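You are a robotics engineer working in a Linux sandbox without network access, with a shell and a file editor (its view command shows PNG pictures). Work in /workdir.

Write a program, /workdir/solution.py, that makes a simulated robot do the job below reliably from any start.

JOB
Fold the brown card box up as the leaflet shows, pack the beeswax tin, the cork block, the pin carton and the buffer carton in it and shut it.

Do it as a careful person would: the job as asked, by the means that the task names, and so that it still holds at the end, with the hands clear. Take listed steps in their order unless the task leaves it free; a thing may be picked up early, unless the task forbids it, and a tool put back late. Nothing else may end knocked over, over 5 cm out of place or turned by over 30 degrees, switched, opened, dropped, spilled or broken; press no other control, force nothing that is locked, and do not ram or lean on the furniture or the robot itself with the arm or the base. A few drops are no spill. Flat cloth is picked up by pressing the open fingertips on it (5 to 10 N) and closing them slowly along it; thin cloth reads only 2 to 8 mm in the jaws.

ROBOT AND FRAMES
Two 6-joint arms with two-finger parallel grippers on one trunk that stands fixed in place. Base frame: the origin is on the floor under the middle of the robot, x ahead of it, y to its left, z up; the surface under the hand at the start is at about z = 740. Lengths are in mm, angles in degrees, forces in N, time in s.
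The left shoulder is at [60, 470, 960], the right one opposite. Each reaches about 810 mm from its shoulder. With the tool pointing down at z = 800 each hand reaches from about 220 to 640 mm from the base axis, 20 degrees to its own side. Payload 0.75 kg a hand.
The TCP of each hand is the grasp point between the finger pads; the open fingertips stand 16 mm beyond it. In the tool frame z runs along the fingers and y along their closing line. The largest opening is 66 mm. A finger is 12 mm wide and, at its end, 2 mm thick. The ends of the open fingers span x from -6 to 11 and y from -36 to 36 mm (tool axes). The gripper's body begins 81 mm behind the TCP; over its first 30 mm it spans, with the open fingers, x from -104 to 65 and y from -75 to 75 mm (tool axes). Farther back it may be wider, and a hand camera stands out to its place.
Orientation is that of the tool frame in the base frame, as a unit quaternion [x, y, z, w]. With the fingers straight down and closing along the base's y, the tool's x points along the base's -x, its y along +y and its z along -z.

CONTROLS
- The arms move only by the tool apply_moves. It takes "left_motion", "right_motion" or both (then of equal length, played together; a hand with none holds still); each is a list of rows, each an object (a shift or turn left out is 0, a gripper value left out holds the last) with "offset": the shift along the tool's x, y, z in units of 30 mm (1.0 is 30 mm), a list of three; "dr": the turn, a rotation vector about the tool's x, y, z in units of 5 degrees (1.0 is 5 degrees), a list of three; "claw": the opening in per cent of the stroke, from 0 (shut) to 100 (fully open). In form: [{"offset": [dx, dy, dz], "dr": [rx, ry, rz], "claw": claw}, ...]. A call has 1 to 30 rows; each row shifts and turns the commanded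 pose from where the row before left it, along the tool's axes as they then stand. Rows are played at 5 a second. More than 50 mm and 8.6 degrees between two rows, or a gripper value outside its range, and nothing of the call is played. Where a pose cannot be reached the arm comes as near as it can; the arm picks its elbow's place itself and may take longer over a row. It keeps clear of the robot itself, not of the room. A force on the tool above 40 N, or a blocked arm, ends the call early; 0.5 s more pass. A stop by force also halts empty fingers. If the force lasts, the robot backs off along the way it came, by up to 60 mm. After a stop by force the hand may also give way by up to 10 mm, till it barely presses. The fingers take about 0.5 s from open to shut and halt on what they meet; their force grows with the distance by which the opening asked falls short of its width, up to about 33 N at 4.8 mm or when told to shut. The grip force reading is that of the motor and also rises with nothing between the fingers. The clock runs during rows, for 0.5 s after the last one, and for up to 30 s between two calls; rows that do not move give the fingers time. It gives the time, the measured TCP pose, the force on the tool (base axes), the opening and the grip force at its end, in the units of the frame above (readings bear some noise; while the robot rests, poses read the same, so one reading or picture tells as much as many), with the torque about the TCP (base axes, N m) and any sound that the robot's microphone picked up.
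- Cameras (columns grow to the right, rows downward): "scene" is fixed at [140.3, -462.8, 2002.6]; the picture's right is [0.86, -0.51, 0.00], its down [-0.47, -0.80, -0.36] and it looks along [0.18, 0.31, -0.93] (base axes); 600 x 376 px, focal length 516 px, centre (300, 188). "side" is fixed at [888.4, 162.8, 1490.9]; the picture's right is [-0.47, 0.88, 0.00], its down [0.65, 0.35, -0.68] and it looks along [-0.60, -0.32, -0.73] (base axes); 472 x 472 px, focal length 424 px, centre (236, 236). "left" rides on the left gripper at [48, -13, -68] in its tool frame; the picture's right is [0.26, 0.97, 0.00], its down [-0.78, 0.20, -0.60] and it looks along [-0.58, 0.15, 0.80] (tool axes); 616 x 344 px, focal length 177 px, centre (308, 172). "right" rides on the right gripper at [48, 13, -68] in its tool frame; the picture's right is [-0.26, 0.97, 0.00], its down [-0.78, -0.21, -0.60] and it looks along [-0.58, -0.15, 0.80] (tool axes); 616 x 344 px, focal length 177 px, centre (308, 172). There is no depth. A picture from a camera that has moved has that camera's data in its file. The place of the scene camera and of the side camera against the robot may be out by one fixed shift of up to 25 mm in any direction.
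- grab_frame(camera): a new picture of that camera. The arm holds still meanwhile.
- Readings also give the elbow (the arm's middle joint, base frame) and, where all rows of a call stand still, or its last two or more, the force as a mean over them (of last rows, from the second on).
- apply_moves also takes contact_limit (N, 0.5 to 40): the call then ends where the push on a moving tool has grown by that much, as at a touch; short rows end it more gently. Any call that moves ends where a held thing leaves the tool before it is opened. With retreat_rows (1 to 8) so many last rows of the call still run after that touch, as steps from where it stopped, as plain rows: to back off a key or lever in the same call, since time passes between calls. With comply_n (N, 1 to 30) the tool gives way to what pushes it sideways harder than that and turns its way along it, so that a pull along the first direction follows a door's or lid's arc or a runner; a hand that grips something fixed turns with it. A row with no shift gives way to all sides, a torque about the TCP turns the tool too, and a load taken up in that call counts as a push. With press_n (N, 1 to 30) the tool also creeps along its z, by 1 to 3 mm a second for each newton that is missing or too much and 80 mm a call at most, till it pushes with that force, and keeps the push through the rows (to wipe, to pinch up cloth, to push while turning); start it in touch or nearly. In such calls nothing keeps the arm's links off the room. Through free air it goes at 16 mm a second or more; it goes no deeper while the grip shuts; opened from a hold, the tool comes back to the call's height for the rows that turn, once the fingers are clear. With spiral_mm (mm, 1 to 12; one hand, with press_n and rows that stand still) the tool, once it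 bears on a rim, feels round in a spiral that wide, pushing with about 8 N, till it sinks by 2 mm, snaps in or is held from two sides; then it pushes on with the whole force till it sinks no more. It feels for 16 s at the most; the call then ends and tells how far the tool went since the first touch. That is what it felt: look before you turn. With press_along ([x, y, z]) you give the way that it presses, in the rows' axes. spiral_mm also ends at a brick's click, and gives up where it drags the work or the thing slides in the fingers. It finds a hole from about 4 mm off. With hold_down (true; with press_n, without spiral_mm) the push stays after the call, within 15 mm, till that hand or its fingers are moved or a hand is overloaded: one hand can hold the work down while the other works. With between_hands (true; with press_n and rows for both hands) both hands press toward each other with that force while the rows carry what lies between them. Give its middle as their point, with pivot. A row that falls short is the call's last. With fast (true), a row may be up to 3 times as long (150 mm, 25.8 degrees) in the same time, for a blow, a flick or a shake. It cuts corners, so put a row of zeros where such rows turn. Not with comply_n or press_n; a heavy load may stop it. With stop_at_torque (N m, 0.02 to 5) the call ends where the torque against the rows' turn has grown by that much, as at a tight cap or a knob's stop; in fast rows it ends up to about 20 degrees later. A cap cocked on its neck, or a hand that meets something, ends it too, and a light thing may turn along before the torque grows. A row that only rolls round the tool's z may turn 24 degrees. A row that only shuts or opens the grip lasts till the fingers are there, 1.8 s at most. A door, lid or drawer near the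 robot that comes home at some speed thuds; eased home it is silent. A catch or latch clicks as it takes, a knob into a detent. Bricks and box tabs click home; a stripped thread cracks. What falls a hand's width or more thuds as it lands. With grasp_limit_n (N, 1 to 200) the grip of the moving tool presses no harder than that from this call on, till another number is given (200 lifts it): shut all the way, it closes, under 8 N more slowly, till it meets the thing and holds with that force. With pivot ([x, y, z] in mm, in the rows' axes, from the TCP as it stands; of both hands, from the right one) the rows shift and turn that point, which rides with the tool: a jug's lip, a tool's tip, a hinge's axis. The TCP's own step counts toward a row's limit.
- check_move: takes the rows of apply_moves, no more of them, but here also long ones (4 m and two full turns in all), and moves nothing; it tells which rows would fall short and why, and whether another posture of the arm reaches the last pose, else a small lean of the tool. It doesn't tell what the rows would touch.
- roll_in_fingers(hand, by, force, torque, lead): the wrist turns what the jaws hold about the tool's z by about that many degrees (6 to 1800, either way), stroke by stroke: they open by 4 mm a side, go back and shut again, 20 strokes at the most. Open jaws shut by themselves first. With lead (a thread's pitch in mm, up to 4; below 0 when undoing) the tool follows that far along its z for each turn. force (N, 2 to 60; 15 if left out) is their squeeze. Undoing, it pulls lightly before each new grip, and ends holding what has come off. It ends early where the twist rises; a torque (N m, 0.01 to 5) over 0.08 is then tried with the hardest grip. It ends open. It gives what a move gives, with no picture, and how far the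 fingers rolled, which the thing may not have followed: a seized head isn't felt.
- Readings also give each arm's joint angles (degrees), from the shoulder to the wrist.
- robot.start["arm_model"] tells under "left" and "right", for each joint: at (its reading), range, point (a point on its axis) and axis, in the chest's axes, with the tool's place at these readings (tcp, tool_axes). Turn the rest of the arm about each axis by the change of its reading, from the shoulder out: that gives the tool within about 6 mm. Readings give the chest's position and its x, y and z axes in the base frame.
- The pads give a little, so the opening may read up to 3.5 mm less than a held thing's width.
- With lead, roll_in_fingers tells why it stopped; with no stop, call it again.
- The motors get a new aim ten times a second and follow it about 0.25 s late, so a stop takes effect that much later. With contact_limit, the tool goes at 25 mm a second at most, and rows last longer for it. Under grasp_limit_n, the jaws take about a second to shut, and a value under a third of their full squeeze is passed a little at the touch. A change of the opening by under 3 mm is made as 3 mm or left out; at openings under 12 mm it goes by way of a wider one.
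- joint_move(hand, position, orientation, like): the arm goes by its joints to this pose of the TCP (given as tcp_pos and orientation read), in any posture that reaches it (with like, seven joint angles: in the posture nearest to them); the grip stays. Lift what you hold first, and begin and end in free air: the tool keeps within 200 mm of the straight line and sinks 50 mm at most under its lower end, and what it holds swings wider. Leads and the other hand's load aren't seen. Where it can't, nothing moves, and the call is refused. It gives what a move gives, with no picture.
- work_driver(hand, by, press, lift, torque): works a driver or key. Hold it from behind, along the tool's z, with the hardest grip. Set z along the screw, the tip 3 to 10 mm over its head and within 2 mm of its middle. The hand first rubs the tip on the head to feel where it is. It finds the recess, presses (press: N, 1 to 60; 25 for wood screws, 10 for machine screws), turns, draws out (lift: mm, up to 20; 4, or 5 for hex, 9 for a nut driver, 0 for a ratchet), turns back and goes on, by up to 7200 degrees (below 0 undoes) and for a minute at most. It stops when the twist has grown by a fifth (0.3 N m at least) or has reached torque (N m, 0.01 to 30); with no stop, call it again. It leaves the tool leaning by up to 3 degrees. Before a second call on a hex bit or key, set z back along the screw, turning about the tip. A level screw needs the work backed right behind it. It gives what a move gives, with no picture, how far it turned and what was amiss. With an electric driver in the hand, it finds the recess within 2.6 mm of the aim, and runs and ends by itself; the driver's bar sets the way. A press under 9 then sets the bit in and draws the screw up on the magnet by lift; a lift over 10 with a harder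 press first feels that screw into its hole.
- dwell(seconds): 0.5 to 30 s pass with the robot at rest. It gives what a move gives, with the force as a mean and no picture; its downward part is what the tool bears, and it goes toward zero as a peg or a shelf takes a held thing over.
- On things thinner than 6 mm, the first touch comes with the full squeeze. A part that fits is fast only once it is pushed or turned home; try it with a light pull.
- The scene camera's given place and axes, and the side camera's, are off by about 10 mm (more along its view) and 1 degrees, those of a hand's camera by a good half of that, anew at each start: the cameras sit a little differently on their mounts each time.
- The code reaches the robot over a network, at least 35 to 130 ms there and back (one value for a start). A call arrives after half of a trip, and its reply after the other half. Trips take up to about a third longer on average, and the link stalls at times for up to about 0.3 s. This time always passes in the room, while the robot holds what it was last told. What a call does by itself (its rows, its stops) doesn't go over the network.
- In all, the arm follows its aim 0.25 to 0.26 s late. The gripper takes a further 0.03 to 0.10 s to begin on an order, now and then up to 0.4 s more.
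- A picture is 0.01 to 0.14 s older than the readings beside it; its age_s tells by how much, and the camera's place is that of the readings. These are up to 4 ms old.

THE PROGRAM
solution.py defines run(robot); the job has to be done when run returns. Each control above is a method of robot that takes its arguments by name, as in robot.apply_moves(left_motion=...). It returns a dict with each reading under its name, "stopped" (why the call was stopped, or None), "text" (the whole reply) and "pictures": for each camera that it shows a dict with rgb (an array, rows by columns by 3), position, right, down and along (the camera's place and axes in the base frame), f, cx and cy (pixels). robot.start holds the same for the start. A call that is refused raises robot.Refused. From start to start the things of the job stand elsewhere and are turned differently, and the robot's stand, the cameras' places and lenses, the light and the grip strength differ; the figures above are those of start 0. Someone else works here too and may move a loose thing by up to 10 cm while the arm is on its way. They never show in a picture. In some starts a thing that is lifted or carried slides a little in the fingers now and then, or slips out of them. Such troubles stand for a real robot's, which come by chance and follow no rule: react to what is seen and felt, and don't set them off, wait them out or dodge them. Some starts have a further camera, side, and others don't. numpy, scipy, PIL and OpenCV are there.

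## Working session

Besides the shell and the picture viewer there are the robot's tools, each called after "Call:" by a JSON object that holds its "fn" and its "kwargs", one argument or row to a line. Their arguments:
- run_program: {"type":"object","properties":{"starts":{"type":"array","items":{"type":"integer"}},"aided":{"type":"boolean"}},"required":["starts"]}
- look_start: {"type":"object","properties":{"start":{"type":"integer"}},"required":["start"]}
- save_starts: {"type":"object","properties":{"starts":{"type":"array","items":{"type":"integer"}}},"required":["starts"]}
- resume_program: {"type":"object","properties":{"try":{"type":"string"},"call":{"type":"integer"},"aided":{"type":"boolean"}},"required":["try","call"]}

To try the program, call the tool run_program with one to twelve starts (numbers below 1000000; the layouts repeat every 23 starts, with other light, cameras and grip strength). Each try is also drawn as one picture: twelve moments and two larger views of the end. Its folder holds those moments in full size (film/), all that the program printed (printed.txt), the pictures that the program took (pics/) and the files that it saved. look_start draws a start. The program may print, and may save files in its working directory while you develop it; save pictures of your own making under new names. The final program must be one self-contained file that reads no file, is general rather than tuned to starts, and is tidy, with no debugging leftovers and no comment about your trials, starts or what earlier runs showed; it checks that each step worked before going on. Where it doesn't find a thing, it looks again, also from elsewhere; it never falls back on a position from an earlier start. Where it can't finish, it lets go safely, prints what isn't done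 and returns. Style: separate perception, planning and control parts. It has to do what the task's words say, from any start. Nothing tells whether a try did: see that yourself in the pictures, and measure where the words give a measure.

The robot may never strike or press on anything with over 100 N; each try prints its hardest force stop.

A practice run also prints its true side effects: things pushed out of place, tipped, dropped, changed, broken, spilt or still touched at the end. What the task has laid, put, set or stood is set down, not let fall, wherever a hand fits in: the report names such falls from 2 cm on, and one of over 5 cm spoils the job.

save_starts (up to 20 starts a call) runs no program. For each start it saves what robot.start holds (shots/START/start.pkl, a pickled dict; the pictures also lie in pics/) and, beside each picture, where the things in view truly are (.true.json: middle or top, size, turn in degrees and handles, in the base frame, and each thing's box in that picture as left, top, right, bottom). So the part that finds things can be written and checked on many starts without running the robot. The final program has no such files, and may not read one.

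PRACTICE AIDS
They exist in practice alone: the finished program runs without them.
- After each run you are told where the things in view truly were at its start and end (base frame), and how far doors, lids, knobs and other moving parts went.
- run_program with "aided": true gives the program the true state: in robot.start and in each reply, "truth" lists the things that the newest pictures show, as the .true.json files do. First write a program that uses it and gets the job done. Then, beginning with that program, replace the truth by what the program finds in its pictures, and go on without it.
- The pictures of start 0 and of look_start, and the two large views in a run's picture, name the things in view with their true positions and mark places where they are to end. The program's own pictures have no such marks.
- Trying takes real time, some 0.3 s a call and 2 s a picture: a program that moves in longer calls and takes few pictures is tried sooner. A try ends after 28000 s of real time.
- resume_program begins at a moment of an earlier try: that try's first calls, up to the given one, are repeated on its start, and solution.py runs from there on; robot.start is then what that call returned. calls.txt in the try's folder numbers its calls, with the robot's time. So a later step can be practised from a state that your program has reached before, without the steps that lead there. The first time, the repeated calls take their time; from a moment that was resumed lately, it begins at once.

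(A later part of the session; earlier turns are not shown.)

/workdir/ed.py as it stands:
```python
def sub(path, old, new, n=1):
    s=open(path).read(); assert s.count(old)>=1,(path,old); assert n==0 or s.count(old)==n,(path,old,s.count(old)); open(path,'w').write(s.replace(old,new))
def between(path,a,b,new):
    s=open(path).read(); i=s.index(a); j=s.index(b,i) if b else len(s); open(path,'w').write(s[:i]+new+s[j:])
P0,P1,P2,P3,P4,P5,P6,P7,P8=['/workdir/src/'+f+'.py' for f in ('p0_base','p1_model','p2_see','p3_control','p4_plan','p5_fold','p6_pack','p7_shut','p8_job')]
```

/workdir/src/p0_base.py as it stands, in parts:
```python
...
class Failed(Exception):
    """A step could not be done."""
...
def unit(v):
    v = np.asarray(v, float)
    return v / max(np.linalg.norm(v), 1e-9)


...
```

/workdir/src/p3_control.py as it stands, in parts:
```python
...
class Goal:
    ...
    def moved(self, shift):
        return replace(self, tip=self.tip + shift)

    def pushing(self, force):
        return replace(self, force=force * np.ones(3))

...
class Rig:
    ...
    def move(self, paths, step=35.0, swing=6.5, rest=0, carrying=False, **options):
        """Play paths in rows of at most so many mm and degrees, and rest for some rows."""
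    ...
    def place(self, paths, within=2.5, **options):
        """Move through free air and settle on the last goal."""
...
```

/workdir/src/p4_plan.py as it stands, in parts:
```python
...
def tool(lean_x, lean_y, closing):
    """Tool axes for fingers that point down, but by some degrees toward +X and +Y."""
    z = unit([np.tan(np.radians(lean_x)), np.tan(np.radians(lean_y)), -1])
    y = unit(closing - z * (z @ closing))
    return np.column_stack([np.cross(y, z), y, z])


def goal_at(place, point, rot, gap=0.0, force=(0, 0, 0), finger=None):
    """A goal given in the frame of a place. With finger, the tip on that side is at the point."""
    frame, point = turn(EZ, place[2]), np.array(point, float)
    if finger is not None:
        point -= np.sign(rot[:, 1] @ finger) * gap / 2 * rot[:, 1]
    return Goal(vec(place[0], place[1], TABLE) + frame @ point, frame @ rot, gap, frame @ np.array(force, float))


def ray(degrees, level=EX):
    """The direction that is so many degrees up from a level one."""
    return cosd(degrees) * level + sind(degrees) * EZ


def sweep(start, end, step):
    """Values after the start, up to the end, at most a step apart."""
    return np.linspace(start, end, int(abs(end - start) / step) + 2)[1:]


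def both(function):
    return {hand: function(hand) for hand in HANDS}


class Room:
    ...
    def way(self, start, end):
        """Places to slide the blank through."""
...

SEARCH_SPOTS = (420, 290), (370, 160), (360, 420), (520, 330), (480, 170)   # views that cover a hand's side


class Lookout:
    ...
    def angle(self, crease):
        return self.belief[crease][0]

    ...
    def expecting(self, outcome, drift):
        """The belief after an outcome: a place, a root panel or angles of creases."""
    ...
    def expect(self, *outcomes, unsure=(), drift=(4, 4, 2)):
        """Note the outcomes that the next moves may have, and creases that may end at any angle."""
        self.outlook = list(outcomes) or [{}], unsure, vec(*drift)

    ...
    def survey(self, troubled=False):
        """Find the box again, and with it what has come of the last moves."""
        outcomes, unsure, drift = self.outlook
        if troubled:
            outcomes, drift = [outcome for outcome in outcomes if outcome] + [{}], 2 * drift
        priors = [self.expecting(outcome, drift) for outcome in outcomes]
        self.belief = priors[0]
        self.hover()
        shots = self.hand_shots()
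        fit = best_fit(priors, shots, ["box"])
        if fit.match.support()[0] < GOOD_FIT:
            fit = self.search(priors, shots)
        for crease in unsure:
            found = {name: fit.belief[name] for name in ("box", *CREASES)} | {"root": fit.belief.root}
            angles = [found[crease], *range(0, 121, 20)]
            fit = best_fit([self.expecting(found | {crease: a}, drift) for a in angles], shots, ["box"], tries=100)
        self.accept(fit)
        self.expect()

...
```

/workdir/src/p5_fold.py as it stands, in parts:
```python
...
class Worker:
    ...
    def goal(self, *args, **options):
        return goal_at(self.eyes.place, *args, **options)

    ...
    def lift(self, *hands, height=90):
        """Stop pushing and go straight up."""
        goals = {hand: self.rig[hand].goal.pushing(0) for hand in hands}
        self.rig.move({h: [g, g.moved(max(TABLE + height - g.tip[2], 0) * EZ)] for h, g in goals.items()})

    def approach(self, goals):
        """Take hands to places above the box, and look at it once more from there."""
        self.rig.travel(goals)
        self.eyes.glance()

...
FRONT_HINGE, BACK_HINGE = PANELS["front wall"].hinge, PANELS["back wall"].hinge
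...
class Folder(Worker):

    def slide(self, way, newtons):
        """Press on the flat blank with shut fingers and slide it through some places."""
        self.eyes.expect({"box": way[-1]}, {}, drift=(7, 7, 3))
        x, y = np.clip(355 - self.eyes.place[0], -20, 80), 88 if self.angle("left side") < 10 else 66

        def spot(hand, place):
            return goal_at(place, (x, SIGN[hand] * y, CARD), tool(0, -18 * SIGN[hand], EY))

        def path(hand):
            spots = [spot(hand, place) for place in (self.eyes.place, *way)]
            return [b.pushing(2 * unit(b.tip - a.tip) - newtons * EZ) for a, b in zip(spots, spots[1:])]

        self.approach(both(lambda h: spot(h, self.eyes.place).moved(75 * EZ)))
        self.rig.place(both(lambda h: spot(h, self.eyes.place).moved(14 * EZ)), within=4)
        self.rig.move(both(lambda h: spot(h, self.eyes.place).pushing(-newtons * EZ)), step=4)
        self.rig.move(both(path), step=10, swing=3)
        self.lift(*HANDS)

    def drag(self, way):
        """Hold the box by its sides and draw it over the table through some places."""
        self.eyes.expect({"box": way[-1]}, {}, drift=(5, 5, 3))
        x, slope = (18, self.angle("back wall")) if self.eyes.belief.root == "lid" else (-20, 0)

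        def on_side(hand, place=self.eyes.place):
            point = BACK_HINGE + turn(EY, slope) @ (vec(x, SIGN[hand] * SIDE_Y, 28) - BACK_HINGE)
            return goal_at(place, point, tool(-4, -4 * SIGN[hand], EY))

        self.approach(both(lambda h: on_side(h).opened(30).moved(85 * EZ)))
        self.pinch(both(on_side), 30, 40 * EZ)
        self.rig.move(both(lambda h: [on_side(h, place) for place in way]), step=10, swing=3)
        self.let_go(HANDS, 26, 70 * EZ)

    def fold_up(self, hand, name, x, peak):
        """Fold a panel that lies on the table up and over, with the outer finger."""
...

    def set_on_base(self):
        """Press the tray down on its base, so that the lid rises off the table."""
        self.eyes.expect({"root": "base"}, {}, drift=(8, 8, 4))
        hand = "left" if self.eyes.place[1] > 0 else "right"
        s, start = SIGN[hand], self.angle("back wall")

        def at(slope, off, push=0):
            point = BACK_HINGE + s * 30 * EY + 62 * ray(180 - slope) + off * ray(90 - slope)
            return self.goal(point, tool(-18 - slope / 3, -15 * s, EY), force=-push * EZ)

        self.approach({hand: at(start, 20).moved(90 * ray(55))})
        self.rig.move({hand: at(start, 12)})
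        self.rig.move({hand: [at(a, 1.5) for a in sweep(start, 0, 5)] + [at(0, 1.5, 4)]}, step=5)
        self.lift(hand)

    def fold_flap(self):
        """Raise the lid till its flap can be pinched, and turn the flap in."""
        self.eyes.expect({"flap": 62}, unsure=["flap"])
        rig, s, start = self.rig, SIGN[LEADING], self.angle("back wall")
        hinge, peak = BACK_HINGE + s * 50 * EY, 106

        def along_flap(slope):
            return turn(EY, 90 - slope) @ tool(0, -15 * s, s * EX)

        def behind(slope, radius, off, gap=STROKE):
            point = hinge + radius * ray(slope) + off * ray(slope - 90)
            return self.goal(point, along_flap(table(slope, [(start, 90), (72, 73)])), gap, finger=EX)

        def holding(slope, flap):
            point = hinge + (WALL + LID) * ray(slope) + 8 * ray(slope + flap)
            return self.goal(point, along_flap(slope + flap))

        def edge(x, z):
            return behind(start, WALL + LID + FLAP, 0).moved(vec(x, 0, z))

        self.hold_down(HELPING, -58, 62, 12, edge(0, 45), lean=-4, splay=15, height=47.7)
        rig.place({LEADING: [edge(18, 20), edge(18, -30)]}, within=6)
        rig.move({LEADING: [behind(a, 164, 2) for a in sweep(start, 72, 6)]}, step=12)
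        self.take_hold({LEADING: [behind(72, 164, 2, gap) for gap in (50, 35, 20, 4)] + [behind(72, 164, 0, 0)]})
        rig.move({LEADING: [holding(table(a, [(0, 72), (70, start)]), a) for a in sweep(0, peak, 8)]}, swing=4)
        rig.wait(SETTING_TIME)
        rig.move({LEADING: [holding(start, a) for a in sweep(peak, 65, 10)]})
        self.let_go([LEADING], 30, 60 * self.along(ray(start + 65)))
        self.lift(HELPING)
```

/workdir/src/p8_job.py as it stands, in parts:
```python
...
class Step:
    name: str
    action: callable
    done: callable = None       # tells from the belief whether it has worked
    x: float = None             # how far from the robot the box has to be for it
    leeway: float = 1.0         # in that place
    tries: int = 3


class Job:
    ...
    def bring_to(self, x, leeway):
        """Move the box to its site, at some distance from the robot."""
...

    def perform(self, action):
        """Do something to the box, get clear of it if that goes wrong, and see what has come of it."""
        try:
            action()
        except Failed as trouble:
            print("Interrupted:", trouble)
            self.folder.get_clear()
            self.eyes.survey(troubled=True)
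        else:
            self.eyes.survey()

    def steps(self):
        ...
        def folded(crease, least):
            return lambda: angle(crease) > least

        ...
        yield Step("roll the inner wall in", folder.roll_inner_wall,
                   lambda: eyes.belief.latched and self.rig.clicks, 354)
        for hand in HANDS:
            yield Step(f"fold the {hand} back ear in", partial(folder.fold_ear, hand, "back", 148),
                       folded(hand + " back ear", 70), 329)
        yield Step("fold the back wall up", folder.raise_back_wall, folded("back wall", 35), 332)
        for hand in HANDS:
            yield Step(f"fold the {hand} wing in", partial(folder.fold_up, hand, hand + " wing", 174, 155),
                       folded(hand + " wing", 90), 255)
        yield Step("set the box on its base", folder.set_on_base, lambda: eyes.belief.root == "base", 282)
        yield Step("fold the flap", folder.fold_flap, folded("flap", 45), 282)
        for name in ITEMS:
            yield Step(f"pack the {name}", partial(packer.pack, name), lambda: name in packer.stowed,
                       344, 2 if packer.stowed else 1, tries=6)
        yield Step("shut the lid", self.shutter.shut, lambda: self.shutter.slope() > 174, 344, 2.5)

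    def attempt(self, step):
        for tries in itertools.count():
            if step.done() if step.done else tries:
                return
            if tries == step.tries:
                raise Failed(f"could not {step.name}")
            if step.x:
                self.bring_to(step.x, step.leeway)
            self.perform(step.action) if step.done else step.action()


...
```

View /workdir/v/a.png

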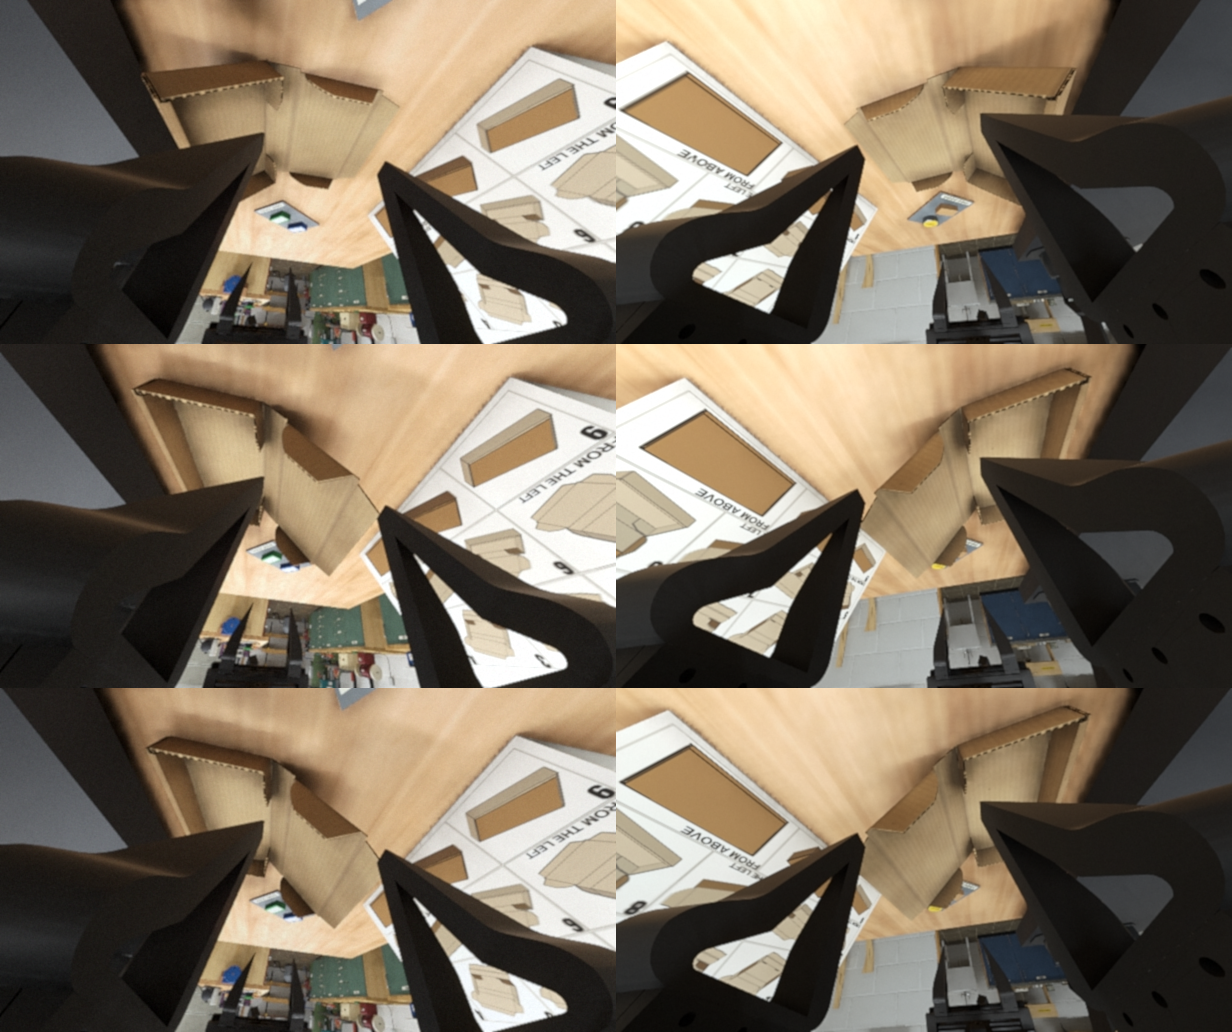

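```bash
cd /workdir; ./R "upto=16"; grep -n "def profiles" -A48 src/p2_see.py; grep -n "class Match" -A62 src/p2_see.py
```

```text
300:def profiles(view, edges, reach):
301-    """For each piece in view: part, weight, motion across itself, and what lies across it."""
302-    pixels = view.project(edges.points)
303-    chosen = ((pixels > -reach / 2) & (pixels < view.size + reach / 2)).all(1)
304-    chosen &= view.local(edges.points)[:, 2] > 25
305-    chosen[0] = True
306-    edges, pixels = edges.take(chosen), pixels[chosen]
307-    local = view.local(edges.points)
308-    piece = view.project(edges.points + edges.along / 2) - view.project(edges.points - edges.along / 2)
309-    length = np.linalg.norm(piece, axis=1, keepdims=True) + 1e-9
310-    normals = piece[:, ::-1] * [1, -1] / length
311-    moved = view.pixels(local + 0.01 * edges.motion.transpose(2, 0, 1) @ view.axes)
312-    flow = 100 * np.einsum("kna,na->nk", moved - pixels, normals)
313-
314-    stretch = np.linspace(-0.44, 0.44, 9)[:, None] * (piece / length * np.clip(length, 7, 2 * PIECE))[:, None]
315-    across = np.arange(-reach - 8, reach + 9)[:, None] * normals[:, None]
316-    grid = (pixels[:, None, None] + stretch[:, :, None] + across[:, None]).astype(np.float32)
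317-    strips = cv2.remap(view.planes, grid.reshape(-1, grid.shape[2], 2), None, cv2.INTER_LINEAR)
318-    strips = strips.reshape(*grid.shape[:3], 4)
319-    light, tint, warmth, free = np.moveaxis(strips.mean(1), -1, 0)
320-    bands = band_strength(light, tint, 1.5 * view.f / np.maximum(local[:, 2], 25))
321-    by_kind = [step_strength(light, tint, warmth), bands, flute_strength(strips[..., 0])]
322-    strength = np.choose(edges.kinds[:, None], by_kind)
323-    seen = smooth(free, 1.0) > 0.99
324-    crowd = crowding(pixels, normals, length, edges.kinds == FLUTES)
325-    weights = edges.weights * np.minimum(length[:, 0] / PIECE, 1.3) / crowd
326-    return edges.parts, weights, flow, (strength * seen)[:, 8:-8], seen[:, 8:-8]
327-
328-
329-class Match:
330-    """The edges of a model laid over pictures, with what these show across each piece."""
331-
332-    def __init__(self, scenes, reach):
333-        self.scenes, self.reach = scenes, reach
334-        self.parts, self.weights, self.flow, self.strength, self.seen = map(
335-            np.concatenate, zip(*(profiles(view, edges, reach) for view, edges in scenes)))
336-        self.gain = (maximum_filter1d(self.strength, 2, axis=1) - NEUTRAL) * self.seen
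337-
338-    def read(self, table, offsets):
339-        columns = np.clip(offsets + self.reach + 0.5, 0, 2 * self.reach).astype(np.int32)
340-        return table.ravel()[columns + np.arange(len(table)) * table.shape[1]]
341-
342-    def pull(self, sigma):
343-        """For each place on a profile: where the edge near it lies, and how sure that is."""
344-        peaks = self.strength ** 3
345-        mass = smooth(peaks, sigma) + 1e-9
346-        places = smooth(peaks * np.arange(-self.reach, self.reach + 1), sigma) / mass
347-        return places, mass / (mass + 0.06 / sigma)
348-
329:class Match:
330-    """The edges of a model laid over pictures, with what these show across each piece."""
331-
332-    def __init__(self, scenes, reach):
333-        self.scenes, self.reach = scenes, reach
334-        self.parts, self.weights, self.flow, self.strength, self.seen = map(
335-            np.concatenate, zip(*(profiles(view, edges, reach) for view, edges in scenes)))
336-        self.gain = (maximum_filter1d(self.strength, 2, axis=1) - NEUTRAL) * self.seen
337-
338-    def read(self, table, offsets):
339-        columns = np.clip(offsets + self.reach + 0.5, 0, 2 * self.reach).astype(np.int32)
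340-        return table.ravel()[columns + np.arange(len(table)) * table.shape[1]]
341-
342-    def pull(self, sigma):
343-        """For each place on a profile: where the edge near it lies, and how sure that is."""
344-        peaks = self.strength ** 3
345-        mass = smooth(peaks, sigma) + 1e-9
346-        places = smooth(peaks * np.arange(-self.reach, self.reach + 1), sigma) / mass
347-        return places, mass / (mass + 0.06 / sigma)
348-
349-    def search(self, start, sigmas, tries, rng):
350-        """Values of the unknowns, in units of their doubt, that fit best; the best first."""
351-        _, spans, ways = np.linalg.svd(self.flow * np.sqrt(self.weights)[:, None], full_matrices=False)
352-        ways = ways[:max(3, np.count_nonzero(spans > 1))].T
353-        flow, prior = self.flow @ ways, start @ ways
354-        pairs = (flow[:, :, None] * flow[:, None]).reshape(len(flow), -1)
355-        steps = 1.2 * rng.standard_normal((tries, len(prior))) - prior
356-        steps[0] = 0
357-        for sigma in sigmas:
358-            places, certainty = self.pull(sigma)
359-            for _ in range(3):
360-                offsets = steps @ flow.T
361-                weights = self.read(certainty, offsets) * self.weights / (sigma ** 2 + 1)
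362-                known = (weights @ pairs).reshape(-1, len(prior), len(prior)) + np.eye(len(prior))
363-                wanted = (weights * self.read(places, offsets)) @ flow - prior
364-                steps = np.linalg.solve(known, wanted[..., None])[..., 0]
365-            worth = self.read(self.gain, steps @ flow.T) @ self.weights - 0.5 * ((steps + prior) ** 2).sum(1)
366-            steps = steps[np.argsort(-worth)[:max(len(steps) // 2, 1)]]
367-        best = steps[:1]
368-        for step in steps:
369-            if len(best) < 4 and np.abs((best - step) @ flow.T).max(1).min() > 5:
370-                best = np.vstack([best, step])
371-        return (best + prior) @ ways.T
372-
373-    def worth(self):
374-        return self.gain[:, self.reach] @ self.weights
375-
376-    def known(self):
377-        """Information that the pictures give about the unknowns."""
378-        weights = self.pull(1.0)[1][:, self.reach] * self.weights / 4
379-        return self.flow.T @ (self.flow * weights[:, None])
380-
381-    def support(self, parts=None):
382-        """Mean edge strength on some parts, and the number of their pieces in view."""
383-        weights = self.weights * self.seen[:, self.reach]
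384-        if parts is not None:
385-            weights = weights * np.isin(self.parts, parts)
386-        return weights @ self.gain[:, self.reach] / (weights.sum() + 1e-6) + NEUTRAL, weights.sum()
387-
388-
389-# ----------------------------------------------------------------------------
390-# Perception: one estimate of the cameras, the arms' true angles and the things
391-# ----------------------------------------------------------------------------
```

Call:
{"fn": "run_program", "kwargs": {
  "starts": [4601],
  "aided": true
}}

```text
start 4601: the program ran to its end; ended at 921 s after 303 calls; force stops 0; side effects: none; picture: runs/102_start4601/film.png
truly, at the start (base frame, mm): brown card box middle [257.0, -84.0, 741.0], turned -115.0 degrees; beeswax tin middle [462.0, 240.0, 758.0], turned -47.0 degrees; brown card box inside top [259.0, -85.0, 743.0], turned -115.0 degrees; cork block middle [402.0, 183.0, 758.0], turned -39.0 degrees; pin carton middle [452.0, -425.0, 758.0], turned -134.0 degrees; buffer carton middle [388.0, -373.0, 758.0], turned -123.0 degrees; brown card box left side middle [311.0, 32.0, 741.0], turned to 0.0 degrees (shut 90.0, open 0.0); brown card box left front ear middle [233.0, 68.0, 741.0], turned to -0.0 degrees (shut 90.0, open 0.0); brown card box right lid wing middle [357.0, -260.0, 741.0], turned to 0.0 degrees (shut 90.0, open 0.0); brown card box left back ear middle [386.0, -2.0, 741.0], turned to 0.0 degrees (shut 90.0, open 0.0); brown card box front wall middle [182.0, -49.0, 741.0], turned to -0.0 degrees (shut 90.0, open 0.0); brown card box right back ear middle [279.0, -235.0, 741.0], turned to 0.0 degrees (shut 90.0, open 0.0); spare goods board middle [415.0, -395.0, 744.0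], turned -129.0 degrees; brown card box wall top middle [159.0, -39.0, 741.0], turned to -0.0 degrees (shut 90.0, open 0.0); brown card box lid middle [404.0, -152.0, 741.0], turned to -0.0 degrees (shut 90.0, open 0.0); brown card box inner wall middle [137.0, -29.0, 741.0], turned to -0.0 degrees (shut 90.0, open 0.0)
truly, at the end (base frame, mm): brown card box middle [282.0, -75.0, 741.0], turned -86.0 degrees; beeswax tin middle [462.0, 240.0, 758.0], turned -47.0 degrees; brown card box inside top [284.0, -75.0, 743.0], turned -86.0 degrees; cork block middle [402.0, 183.0, 758.0], turned -39.0 degrees; pin carton middle [452.0, -425.0, 758.0], turned -134.0 degrees; buffer carton middle [388.0, -373.0, 758.0], turned -123.0 degrees; brown card box left lid wing middle [400.0, 34.0, 822.0], turned to 98.8 degrees (shut 90.0, open 0.0); brown card box right lid wing middle [416.0, -165.0, 822.0], turned to 98.6 degrees (shut 90.0, open 0.0); brown card box right side middle [290.0, -182.0, 763.0], turned to 88.6 degrees (shut 90.0, open 0.0); brown card box left back ear middle [335.0, 12.0, 763.0], turned to 87.4 degrees (shut 90.0, open 0.0); brown card box left side middle [274.0, 31.0, 763.0], turned to 88.7 degrees (shut 90.0, open 0.0); brown card box right back ear middle [347.0, -153.0, 763.0], turned to 88.0 degrees (shut 90.0, open 0.0); brown card box lid flap middle [454.0, -62.0, 864.0], turned to 61.5 degrees (shut 90.0, open 0.0); brown card box lid middle [417.0, -65.0, 809.0], turned to 0.7 degrees (shut 90.0, open 0.0); brown card box left front ear middle [218.0, 0.0, 764.0], turned to 89.5 degrees (shut 90.0, open 0.0); brown card box wall top middle [224.0, -80.0, 785.0], turned to 82.2 degrees (shut 90.0, open 0.0)
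truly, parts that move: brown card box left side turns from 90 (shut) to 0 (open) degrees: 0 at the start, 0 to 151.1 on the way, 88.7 at the end; brown card box left front ear turns from 90 (shut) to 0 (open) degrees: -0 at the start, -47.2 to 146.2 on the way, 89.5 at the end; brown card box right lid wing turns from 90 (shut) to 0 (open) degrees: 0 at the start, 0 to 164.4 on the way, 98.6 at the end; brown card box left back ear turns from 90 (shut) to 0 (open) degrees: 0 at the start, -47.2 to 146.2 on the way, 87.4 at the end; brown card box front wall turns from 90 (shut) to 0 (open) degrees: -0 at the start, -0 to 90.7 on the way, 89.4 at the end; brown card box right back ear turns from 90 (shut) to 0 (open) degrees: 0 at the start, -37 to 148.2 on the way, 88 at the end; brown card box wall top turns from 90 (shut) to 0 (open) degrees: -0 at the start, -0 to 98.2 on the way, 82.2 at the end; brown card box lid turns from 90 (shut) to 0 (open) degrees: -0 at the start, -0.8 to 3.7 on the way, 0.7 at the end
```

```bash
cd /workdir; grep "FIT\|  gl \|^==" runs/102_start4601/log.txt | cut -c1-130 | awk '/^==/{printf "\n%s %s %s %s %s: ",$2,$3,$4,$5,$6; next}{printf "%s %s/%s; ",$1,$3,$4}'; echo; grep -A40 "== 14" runs/102_start4601/log.txt | grep "FIT\|  gl " | cut -c1-200; grep -n "def step_strength" -B22 -A42 src/p2_see.py
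```

```text
0 find the blank @: 
1 calibrate @ 9 t=21: gl 0.66/188; FIT 0.59/261; 
2 fold the left side: gl 0.57/195; FIT 0.61/291; 
3 fold the right side: gl 0.59/247; FIT 0.64/313; 
4 fold the left front: gl 0.61/238; FIT 0.61/319; 
5 fold the right front: gl 0.62/285; FIT 0.61/310; 
6 fold the front wall: gl 0.60/420; FIT 0.60/309; 
7 bend the wall top: gl 0.55/319; FIT 0.66/298; 
8 roll the inner wall: gl 0.62/359; FIT 0.68/255; 
9 fold the left back: gl 0.70/267; FIT 0.65/257; gl 0.66/194; FIT 0.65/257; 
10 fold the right back: gl 0.69/212; FIT 0.64/253; 
11 fold the back wall: gl 0.63/224; FIT 0.65/245; 
12 fold the left wing: gl 0.62/108; FIT 0.65/257; 
13 fold the right wing: gl 0.60/162; FIT 0.63/262; 
14 set the box on: gl 0.60/260; FIT 0.66/278; gl 0.66/269; FIT 0.64/263; 
15 fold the flap @: gl 0.67/216; FIT 0.64/265; 
16 pack the beeswax tin: 
  gl 89 0.60 260 lid (254,-71,3) off(-3.7,0.2,-0.0) LBE=86(-1) RBE=87(-1) BW=44(+1) LW=98(-1) RW=99(+1) 
  FIT 113 0.66 278 lid (280,-76,5) off(-5.3,0.2,0.6) LBE=85(-1) RBE=87(-0) BW=43(+0) LW=98(-1) RW=99(+1) 
  gl 110 0.66 269 lid (280,-76,5) off(-3.5,-0.4,-0.0) LBE=86(-1) RBE=87(-0) BW=43(+1) LW=98(-1) RW=100(+1) 
  FIT 103 0.64 263 base (280,-76,5) off(-3.5,-0.5,-0.4) LBE=86(+0) RBE=89(+2) BW=42(+0) LW=97(-2) RW=101(+2) 
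  gl 89 0.67 216 base (279,-75,4) off(-3.6,-0.5,-0.5) LBE=86(+0) RBE=89(+1) BW=42(-0) LW=97(-1) RW=100(+1) 
239-
240-
241-def item_edges(name, item, place, box, view):
242-    """Visible edges of an item, moved by its x, y, heading and the height of its top."""
243-    rot, top = turn(EZ, place[2]), place[[0, 1, 3]]
244-    lines = []
245-    for outline in (item.outline, item.label):
246-        corners = np.insert(outline, 2, 0, axis=1) @ rot.T + top if outline is not None else []
247-        for start, end in zip(corners, np.roll(corners, -1, 0)):
248-            if outline is item.label or not item.round:
249-                lines.append((start, end, STEP, 1.0, name))
250-            if outline is item.outline and (view.position - start) @ np.cross(end - start, EZ) > 0:
251-                lines.append((start - item.height * EZ, end - item.height * EZ, STEP, 1.0, name))
252-    edges = Edges.of_lines(lines, view)
253-    motion = slides(edges.points, top) + [np.tile(EZ, (len(edges.points), 1))]
254-    return replace(edges, motion=np.stack(motion, -1)).take(unhidden(edges, box.frames(), view))
255-
256-
257-def smooth(profiles, sigma, order=0):
258-    return gaussian_filter1d(profiles, sigma, axis=1, order=order, mode="nearest")
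259-
260-
261:def step_strength(light, tint, warmth):
262-    """How much of a sharp edge there is along each profile (0 to 1)."""
263-    trust = np.clip(np.exp(light) / 130, 0, 1)
264-    slope = np.sqrt(np.gradient(light, axis=1) ** 2 + (6 * trust * smooth(tint, 1.3, 1)) ** 2
265-                    + (0.7 * trust * smooth(warmth, 0.8, 1)) ** 2)
266-    around = smooth(slope, 4)
267-    peak = np.maximum(slope - 0.85 * around, 0)
268-    return peak / (peak + 0.008 + 0.35 * around)
269-
270-
271-def band_strength(light, tint, widths):
272-    """How much of a soft dark band of a given width there is along each profile."""
273-    depth = np.zeros_like(light)
274-    sigmas = vec(1.2, 2.0, 3.2)
275-    nearest = np.abs(np.log(sigmas / widths[:, None])).argmin(1)
276-    for i, sigma in enumerate(sigmas):
277-        level = smooth((light - 1.5 * tint)[nearest == i], 0.6 * sigma)
278-        away = int(2.2 * sigma + 0.5)
279-        sides = np.roll(level, away, 1) - level, np.roll(level, -away, 1) - level
280-        depth[nearest == i] = np.maximum(np.minimum(*sides) + 0.3 * np.maximum(*sides), 0)
281-    return depth ** 2 / (depth ** 2 + 0.045 ** 2)
282-
283-
284-def flute_strength(strips):
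285-    """How much of a narrow dashed line there is across each strip of lightness."""
286-    ripple = np.abs(np.diff(strips, axis=1)).mean(1)
287-    peak = np.maximum(ripple - smooth(ripple, 4), 0)
288-    return peak ** 2 / (peak ** 2 + 0.035 ** 2)
289-
290-
291-def crowding(pixels, normals, length, fluted):
292-    """How many pieces like it lie on each piece in the picture, itself included."""
293-    offsets = pixels[None] - pixels[:, None]
294-    across = np.einsum("nka,na->nk", offsets, normals)
295-    along = np.sqrt(np.maximum((offsets ** 2).sum(2) - across ** 2, 0))
296-    overlap = np.exp(-across ** 2 / 3) * np.clip(1 - 2 * along / (length + length.T), 0, 1)
297-    return (overlap * (np.abs(normals @ normals.T) > 0.95) * (fluted == fluted[:, None])).sum(1).clip(1)
298-
299-
300-def profiles(view, edges, reach):
301-    """For each piece in view: part, weight, motion across itself, and what lies across it."""
302-    pixels = view.project(edges.points)
303-    chosen = ((pixels > -reach / 2) & (pixels < view.size + reach / 2)).all(1)
```

```bash
cd /workdir; grep -n "^class Belief" -A62 src/p2_see.py; grep -n "root" src/*.py | cut -c1-170; cat ed.py
```

```text
400:class Belief:
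401-    """Named groups of unknowns: their expected values, and the covariance of all."""
402-
403-    def __init__(self, sizes, root):
404-        ends = np.cumsum(list(sizes.values()))
405-        self.slots = {name: np.arange(end - size, end) for (name, size), end in zip(sizes.items(), ends)}
406-        self.mean, self.cov, self.root = np.zeros(ends[-1]), 1e-4 * np.eye(ends[-1]), root
407-        self.items = ITEMS      # as they look, the way up they lie
408-
409-    def __getitem__(self, name):
410-        return self.mean[self.slots[name]]
411-
412-    def shifted(self, step=0.0):
413-        other = copy.copy(self)
414-        other.mean, other.cov = self.mean + step, self.cov.copy()
415-        return other
416-
417-    def set(self, name, mean, doubt):
418-        slots = self.slots[name]
419-        self.cov[slots] = self.cov[:, slots] = 0
420-        self.mean[slots], self.cov[slots, slots] = mean, np.square(doubt)
421-
422-    def having(self, name, mean, doubt):
423-        other = self.shifted()
424-        other.set(name, mean, doubt)
425-        return other
426-
427-    def loosen(self, name, doubt):
428-        self.cov[self.slots[name], self.slots[name]] += np.square(doubt)
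429-
430-    def slopes(self, function):
431-        """Change of function(belief) with each unknown."""
432-        steps = 1e-3 * np.eye(len(self.mean))
433-        return 1e3 * (np.array([function(self.shifted(step)) for step in steps]) - function(self)).T
434-
435-    def measure(self, function, seen, doubt):
436-        """Take in a measured value of function(belief), unless it is far from the expected one."""
437-        slopes, miss = self.slopes(function), seen - function(self)
438-        inverse = np.linalg.inv(slopes @ self.cov @ slopes.T + doubt ** 2 * np.eye(len(miss)))
439-        if miss @ inverse @ miss < 25:
440-            gain = self.cov @ slopes.T @ inverse
441-            self.mean, self.cov = self.mean + gain @ miss, self.cov - gain @ slopes @ self.cov
442-
443-    @property
444-    def latched(self):
445-        return self["wall top"][0] + self["inner wall"][0] > 160
446-
447-    @property
448-    def box(self):
449-        x, y, heading = self["box"]
450-        return Box(vec(x, y, TABLE), heading, {name: self[name][0] for name in CREASES}, self.root)
451-
452-
453-def first_belief():
454-    cameras = {"scene mount": SCENE_MOUNT_DOUBT}
455-    for hand in HANDS:
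456-        cameras.update({hand + " joints": JOINT_DOUBT, hand + " mount": HAND_MOUNT_DOUBT,
457-                        hand + " slack": SLACK_DOUBT})
458-    belief = Belief({**dict.fromkeys(cameras, 6), "box": 3, **dict.fromkeys(CREASES, 1),
459-                     **dict.fromkeys(ITEMS, 4)}, "base")
460-    for name, doubt in cameras.items():
461-        belief.set(name, 0, doubt)
462-    return belief
src/p1_model.py:96:    """Where the box is and how far each crease is folded. The root panel lies on the table."""
src/p1_model.py:100:    root: str = "base"
src/p1_model.py:108:        rot = self.rot @ frames[self.root][0].T
src/p1_model.py:109:        shift = self.origin - rot @ frames[self.root][1]
src/p2_see.py:236:        carried = np.isin(edges.parts, beyond(name)) - float(box.root in beyond(name))
src/p2_see.py:403:    def __init__(self, sizes, root):
src/p2_see.py:406:        self.mean, self.cov, self.root = np.zeros(ends[-1]), 1e-4 * np.eye(ends[-1]), root
src/p2_see.py:450:        return Box(vec(x, y, TABLE), heading, {name: self[name][0] for name in CREASES}, self.root)
src/p2_see.py:526:    root = np.linalg.cholesky(prior.cov + 1e-6 * np.eye(len(prior.mean)))
src/p2_see.py:529:        scenes = [shot.scene(prior.shifted(root @ units), things) for shot in shots]
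src/p2_see.py:530:        return Match([(view, replace(edges, motion=edges.motion @ root)) for view, edges in scenes], reach)
src/p2_see.py:532:    fits, none = [], np.zeros(len(root))
src/p2_see.py:537:        fits.append(Fit(prior.shifted(root @ units), match.worth() - 0.5 * units @ units, match))
src/p2_see.py:539:    best.belief.cov = root @ np.linalg.solve(best.match.known() + np.eye(len(root)), root.T)
src/p2_see.py:553:        root = np.eye(len(guess.mean))[:, slots] * steps / 2
src/p2_see.py:556:            scenes = [shot.scene(guess.shifted(root @ units), [thing]) for shot in shots]
src/p2_see.py:557:            return Match([(view, replace(edges, motion=edges.motion @ root)) for view, edges in scenes], reach)
src/p4_plan.py:108:        x = self.place[0] + (120 if self.belief.root == "lid" else 20)
src/p4_plan.py:120:        """The belief after an outcome: a place, a root panel or angles of creases."""
src/p4_plan.py:126:            if name == "root":
src/p4_plan.py:127:                belief.root = value
src/p4_plan.py:162:            found = {name: fit.belief[name] for name in ("box", *CREASES)} | {"root": fit.belief.root}
src/p5_fold.py:122:        x, slope = (18, self.angle("back wall")) if self.eyes.belief.root == "lid" else (-20, 0)
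src/p5_fold.py:190:        root, start = vec(way * 58.3, s * SIDE_Y, CARD / 2), self.angle(name)
src/p5_fold.py:194:            return self.goal(root + rot @ vec(way * 37, 0, 27.5), rot @ tool(way * 15, 0, way * EY))
src/p5_fold.py:246:        self.eyes.expect(raised | {"root": "lid"}, raised, unsure=["back wall"], drift=(7, 7, 3))
src/p5_fold.py:319:        self.eyes.expect({"root": "base"}, {}, drift=(8, 8, 4))
src/p8_job.py:82:        yield Step("set the box on its base", folder.set_on_base, lambda: eyes.belief.root == "base", 282)
def sub(path, old, new, n=1):
    s=open(path).read(); assert s.count(old)>=1,(path,old); assert n==0 or s.count(old)==n,(path,old,s.count(old)); open(path,'w').write(s.replace(old,new))
def between(path,a,b,new):
    s=open(path).read(); i=s.index(a); j=s.index(b,i) if b else len(s); open(path,'w').write(s[:i]+new+s[j:])
P0,P1,P2,P3,P4,P5,P6,P7,P8=['/workdir/src/'+f+'.py' for f in ('p0_base','p1_model','p2_see','p3_control','p4_plan','p5_fold','p6_pack','p7_shut','p8_job')]
```

```bash
cd /workdir; cp -r src old/src_099; python3 - <<'E'
from ed import *
sub(P4,'''        priors = [self.expecting(outcome, drift) for outcome in outcomes]
        self.belief = priors[0]
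''','''        priors = [self.expecting(outcome, drift) for outcome in outcomes]
        priors += [self.expecting(outcome | {"root": TIPPED[prior.root]}, drift)
                   for outcome, prior in zip(outcomes, priors) if prior["back wall"][0] > 15]
        self.belief = priors[0]
''')
sub(P4,'''   # views that cover a hand's side
''','''   # views that cover a hand's side
TIPPED = {"base": "lid", "lid": "base"}     # with its back wall raised, the box can rest on either
''')
between(P5,'    def slide(self','    def drag(self','''    def slide(self, way, newtons):
        """Press evenly on the flat blank with shut fingers and slide it through some places."""
        self.eyes.expect({"box": way[-1]}, {}, drift=(7, 7, 3))
        rig, misses = self.rig, both(lambda h: np.zeros(3))
        x, y = np.clip(355 - self.eyes.place[0], -20, 80), 88 if self.angle("left side") < 10 else 66

        def spot(hand, place):
            return goal_at(place, (x, SIGN[hand] * y, CARD), tool(0, -18 * SIGN[hand], EY)).moved(misses[hand])

        def press(start, end, **options):
            drags = both(lambda h: 0.35 * (spot(h, end).tip - spot(h, start).tip))
            rig.move(both(lambda h: spot(h, end).pushing(
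                newtons * (drags[h] / max(np.linalg.norm(drags[h]) / 0.35, 1) - EZ))), **options)

        def yield_to_card(sideways):
            """Aim where the fingertips have met the card, so that neither lifts off or jams against the other."""
            off = both(lambda h: rig[h].tip - rig[h].goal.tip)
            across = unit(rig["left"].tip - rig["right"].tip)
            spread = (off["left"] - off["right"]) @ across / 2
            for hand in HANDS:
                misses[hand] += off[hand] if sideways else off[hand] * EZ + SIGN[hand] * spread * across

        self.approach(both(lambda h: spot(h, self.eyes.place).moved(75 * EZ)))
        rig.place(both(lambda h: spot(h, self.eyes.place).moved(14 * EZ)), within=4)
        for _ in range(2):
            press(self.eyes.place, self.eyes.place, step=4)
            yield_to_card(sideways=True)
        for start, end in itertools.pairwise([self.eyes.place, *way]):
            press(start, end, step=8, swing=3)
            yield_to_card(sideways=False)
        self.lift(*HANDS)

''')
between(P5,'    def set_on_base(self','    def fold_flap(self','''    def set_on(self, root):
        """Press the base or the lid down on the table, so that the other one rises off it."""
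        self.eyes.expect({"root": root}, drift=(8, 8, 4))
        hand, (way, radius) = "left" if self.eyes.place[1] > 0 else "right", (-1, 62) if root == "base" else (1, 90)
        s, start = SIGN[hand], self.angle("back wall")

        def at(slope, off, push=0):
            point = BACK_HINGE + s * 30 * EY + radius * ray(slope, way * EX) + off * ray(slope + 90, way * EX)
            return self.goal(point, tool(way * (18 + slope / 3), -15 * s, EY), force=-push * EZ)

        self.approach({hand: at(start, 20).moved(90 * ray(125, way * EX))})
        self.rig.move({hand: at(start, 12)})
        self.rig.move({hand: [at(a, 1.5) for a in sweep(start, 0, 5)] + [at(0, 1.5, 4)]}, step=5)
        self.lift(hand)

''')
sub(P5,'''self.eyes.expect(raised | {"root": "lid"}, raised, unsure''','''self.eyes.expect(raised | {"root": "lid"}, unsure''')
sub(P8,'''    tries: int = 3
''','''    tries: int = 3
    root: str = None            # the panel that the box has to rest on for it
''')
sub(P8,'''                       folded(hand + " wing", 90), 255)
        yield Step("set the box on its base", folder.set_on_base, lambda: eyes.belief.root == "base", 282)
        yield Step("fold the flap", folder.fold_flap, folded("flap", 45), 282)
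''','''                       folded(hand + " wing", 90), 255, root="lid")
        yield Step("fold the flap", folder.fold_flap, folded("flap", 45), 282, root="base")
''')
sub(P8,'''344, 2 if packer.stowed else 1, tries=6)''','''344, 2 if packer.stowed else 1, tries=6, root="base")''')
sub(P8,'''            if step.x:
                self.bring_to(step.x, step.leeway)
''','''            if step.x:
                self.lay_out(step)
''')
sub(P8,'''    def perform(self, action):''','''    def lay_out(self, step):
        """Get the box where a step needs it, and on the right panel."""
        for _ in range(4):
            self.bring_to(step.x, step.leeway)
            if step.root in (None, self.eyes.belief.root):
                return
            self.perform(partial(self.folder.set_on, step.root))
        raise Failed(f"the box does not stay on its {step.root}")

    def perform(self, action):''')
E
sed -n '/def raise_back_wall/,/def set_on/p' src/p5_fold.py | head -16; ./R "upto=2"
cat > SL <<'E'
#!/bin/bash
# slide summary
for d in runs/$1*; do echo "# $(basename $d) $(grep -h '== 1 ' $d/log.txt | sed 's/.* //')"; grep -h "press\|FIT\|PRINT\|FAILED\|CRASH" $d/log.txt | sed 's/L([^)]*)/L/; s/R([^)]*)/R/; s/press:[0-9]*//' | cut -c1-${2:-120}; done
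E
chmod +x SL
```

```text
    def raise_back_wall(self):
        """Leaves the box lying on its lid."""
        back = [(46, 316), (54, 290), (65, 262), (78, 234), (90, 222)]
        raised = {"box": vec(back[0][1] - BACK_HINGE[0], *self.eyes.place[1:]), "back wall": 45}
        self.eyes.expect(raised | {"root": "lid"}, unsure=["back wall"], drift=(7, 7, 3))
        self.tip_up(1, 47, 3, [(20, 380), (46, 305), *back[2:]], back)

    def across_wall(self, point, lean, gap, force=(0, 0, 0), finger=None, aside=10):
        s = SIGN[LEADING]
        return self.goal(point, turn(EY, -lean) @ tool(0, -aside * s, s * EX), gap, force, finger=finger)

    def bend_wall_top(self):
        """Pinch the inner wall and bend it in. A push down along the wall makes the lower crease give."""
        self.eyes.expect({"front wall": 50, "wall top": 44, "inner wall": 2}, {}, unsure=["front wall"])
        wall, bend = self.angle("front wall"), self.angle("wall top") + self.angle("inner wall")
```

Call:
{"fn": "run_program", "kwargs": {
  "starts": [68,460006],
  "aided": true
}}

```text
start 68: the program ran to its end; ended at 77 s after 53 calls; force stops 0; side effects: none; picture: runs/103_start68/film.png
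truly, at the start (base frame, mm): brown card box middle [354.0, 11.0, 741.0], turned -119.0 degrees; beeswax tin middle [325.0, 327.0, 758.0], turned 152.0 degrees; brown card box inside top [355.0, 10.0, 743.0], turned -119.0 degrees; cork block middle [364.0, 400.0, 758.0], turned 160.0 degrees; pin carton middle [386.0, -266.0, 758.0], turned -96.0 degrees; buffer carton middle [303.0, -265.0, 758.0], turned -85.0 degrees; brown card box left front ear middle [342.0, 164.0, 741.0], turned to -0.0 degrees (shut 90.0, open 0.0); brown card box left side middle [416.0, 123.0, 741.0], turned to 0.0 degrees (shut 90.0, open 0.0); brown card box left back ear middle [488.0, 82.0, 741.0], turned to 0.0 degrees (shut 90.0, open 0.0); brown card box front wall middle [281.0, 52.0, 741.0], turned to -0.0 degrees (shut 90.0, open 0.0); brown card box wall top middle [259.0, 64.0, 741.0], turned to -0.0 degrees (shut 90.0, open 0.0); brown card box inner wall middle [238.0, 76.0, 741.0], turned to -0.0 degrees (shut 90.0, open 0.0); finish goods board middle [347.0, 369.0, 744.0], turned 152.0 degrees; brown card box back wall middle [426.0, -30.0, 741.0], turned to -0.0 degrees (shut 90.0, open 0.0); brown card box left lid wing middle [554.0, 34.0, 741.0], turned to 0.0 degrees (shut 90.0, open 0.0); brown card box right side middle [291.0, -101.0, 741.0], turned to 0.0 degrees (shut 90.0, open 0.0)
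truly, at the end (base frame, mm): brown card box middle [336.0, -20.0, 741.0], turned -93.0 degrees; beeswax tin middle [325.0, 327.0, 758.0], turned 152.0 degrees; brown card box inside top [337.0, -20.0, 743.0], turned -93.0 degrees; cork block middle [364.0, 400.0, 758.0], turned 160.0 degrees; pin carton middle [386.0, -266.0, 758.0], turned -96.0 degrees; buffer carton middle [303.0, -265.0, 758.0], turned -85.0 degrees; brown card box left side middle [342.0, 108.0, 742.0], turned to 0.1 degrees (shut 90.0, open 0.0); brown card box right side middle [330.0, -148.0, 742.0], turned to 0.1 degrees (shut 90.0, open 0.0); brown card box right back ear middle [413.0, -151.0, 742.0], turned to 0.1 degrees (shut 90.0, open 0.0); brown card box left back ear middle [424.0, 104.0, 742.0], turned to 0.1 degrees (shut 90.0, open 0.0); brown card box left front ear middle [256.0, 112.0, 742.0], turned to 0.0 degrees (shut 90.0, open 0.0); brown card box right front ear middle [245.0, -144.0, 742.0], turned to 0.0 degrees (shut 90.0, open 0.0); brown card box back wall middle [419.0, -23.0, 742.0], turned to 0.0 degrees (shut 90.0, open 0.0); spare goods board middle [338.0, -265.0, 744.0], turned -91.0 degrees; brown card box right lid wing middle [494.0, -145.0, 742.0], turned to 0.0 degrees (shut 90.0, open 0.0); brown card box left lid wing middle [505.0, 91.0, 742.0], turned to 0.0 degrees (shut 90.0, open 0.0)
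truly, parts that move: brown card box left front ear turns from 90 (shut) to 0 (open) degrees: -0 at the start, -0 to -0 on the way, 0 at the end; brown card box left side turns from 90 (shut) to 0 (open) degrees: 0 at the start, 0 to 0.1 on the way, 0.1 at the end; brown card box left back ear turns from 90 (shut) to 0 (open) degrees: 0 at the start, 0 to 0.1 on the way, 0.1 at the end; brown card box front wall turns from 90 (shut) to 0 (open) degrees: -0 at the start, -0 to -0 on the way, 0 at the end; brown card box wall top turns from 90 (shut) to 0 (open) degrees: -0 at the start, -0 to -0 on the way, -0 at the end; brown card box inner wall turns from 90 (shut) to 0 (open) degrees: -0 at the start, -0 to -0 on the way, -0 at the end; brown card box back wall turns from 90 (shut) to 0 (open) degrees: -0 at the start, -0 to 0.1 on the way, 0 at the end; brown card box left lid wing turns from 90 (shut) to 0 (open) degrees: 0 at the start, 0 to 0 on the way, 0 at the end

start 460006: the program ran to its end; ended at 77 s after 56 calls; force stops 1, the hardest at 40 N; side effects: none; picture: runs/103_start460006/film.png
truly, at the start (base frame, mm): brown card box middle [269.0, -83.0, 741.0], turned -101.0 degrees; beeswax tin middle [417.0, 142.0, 758.0], turned -144.0 degrees; brown card box inside top [271.0, -84.0, 743.0], turned -101.0 degrees; cork block middle [368.0, 209.0, 758.0], turned -136.0 degrees; pin carton middle [347.0, -349.0, 758.0], turned -49.0 degrees; buffer carton middle [290.0, -409.0, 758.0], turned -38.0 degrees; brown card box left back ear middle [374.0, 27.0, 741.0], turned to 0.0 degrees (shut 90.0, open 0.0); brown card box left side middle [293.0, 43.0, 741.0], turned to 0.0 degrees (shut 90.0, open 0.0); brown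 card box right lid wing middle [408.0, -229.0, 741.0], turned to 0.0 degrees (shut 90.0, open 0.0); brown card box left lid wing middle [452.0, 2.0, 741.0], turned to 0.0 degrees (shut 90.0, open 0.0); finish goods board middle [389.0, 181.0, 744.0], turned -144.0 degrees; brown card box left front ear middle [209.0, 58.0, 741.0], turned to -0.0 degrees (shut 90.0, open 0.0); brown card box back wall middle [351.0, -99.0, 741.0], turned to -0.0 degrees (shut 90.0, open 0.0); brown card box right back ear middle [327.0, -224.0, 741.0], turned to 0.0 degrees (shut 90.0, open 0.0); spare goods board middle [314.0, -384.0, 744.0], turned -44.0 degrees; brown card box lid middle [428.0, -113.0, 741.0], turned to -0.0 degrees (shut 90.0, open 0.0)
truly, at the end (base frame, mm): brown card box middle [332.0, -86.0, 741.0], turned -90.0 degrees; beeswax tin middle [417.0, 142.0, 758.0], turned -144.0 degrees; brown card box inside top [334.0, -86.0, 743.0], turned -90.0 degrees; cork block middle [368.0, 209.0, 758.0], turned -136.0 degrees; pin carton middle [347.0, -349.0, 758.0], turned -49.0 degrees; buffer carton middle [290.0, -409.0, 758.0], turned -38.0 degrees; brown card box left side middle [333.0, 42.0, 742.0], turned to 0.1 degrees (shut 90.0, open 0.0); brown card box left back ear middle [415.0, 41.0, 742.0], turned to 0.2 degrees (shut 90.0, open 0.0); brown card box right side middle [331.0, -214.0, 742.0], turned to 0.1 degrees (shut 90.0, open 0.0); brown card box right back ear middle [414.0, -215.0, 742.0], turned to 0.2 degrees (shut 90.0, open 0.0); brown card box back wall middle [415.0, -87.0, 742.0], turned to 0.0 degrees (shut 90.0, open 0.0); brown card box left front ear middle [247.0, 42.0, 742.0], turned to -0.0 degrees (shut 90.0, open 0.0);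 finish goods board middle [389.0, 181.0, 744.0], turned -144.0 degrees; brown card box right front ear middle [246.0, -214.0, 742.0], turned to -0.0 degrees (shut 90.0, open 0.0); brown card box right lid wing middle [495.0, -205.0, 742.0], turned to 0.2 degrees (shut 90.0, open 0.0); brown card box left lid wing middle [497.0, 31.0, 742.0], turned to 0.3 degrees (shut 90.0, open 0.0)
truly, parts that move: brown card box left back ear turns from 90 (shut) to 0 (open) degrees: 0 at the start, 0 to 0.2 on the way, 0.2 at the end; brown card box left side turns from 90 (shut) to 0 (open) degrees: 0 at the start, 0 to 0.1 on the way, 0.1 at the end; brown card box right lid wing turns from 90 (shut) to 0 (open) degrees: 0 at the start, 0 to 0.2 on the way, 0.2 at the end; brown card box left lid wing turns from 90 (shut) to 0 (open) degrees: 0 at the start, 0 to 0.3 on the way, 0.3 at the end; brown card box left front ear turns from 90 (shut) to 0 (open) degrees: -0 at the start, -0 to -0 on the way, -0 at the end; brown card box back wall turns from 90 (shut) to 0 (open) degrees: -0 at the start, -0 to 0.1 on the way, 0 at the end; brown card box right back ear turns from 90 (shut) to 0 (open) degrees: 0 at the start, 0 to 0.2 on the way, 0.2 at the end; brown card box lid turns from 90 (shut) to 0 (open) degrees: -0 at the start, -0.1 to -0 on the way, -0 at the end
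```

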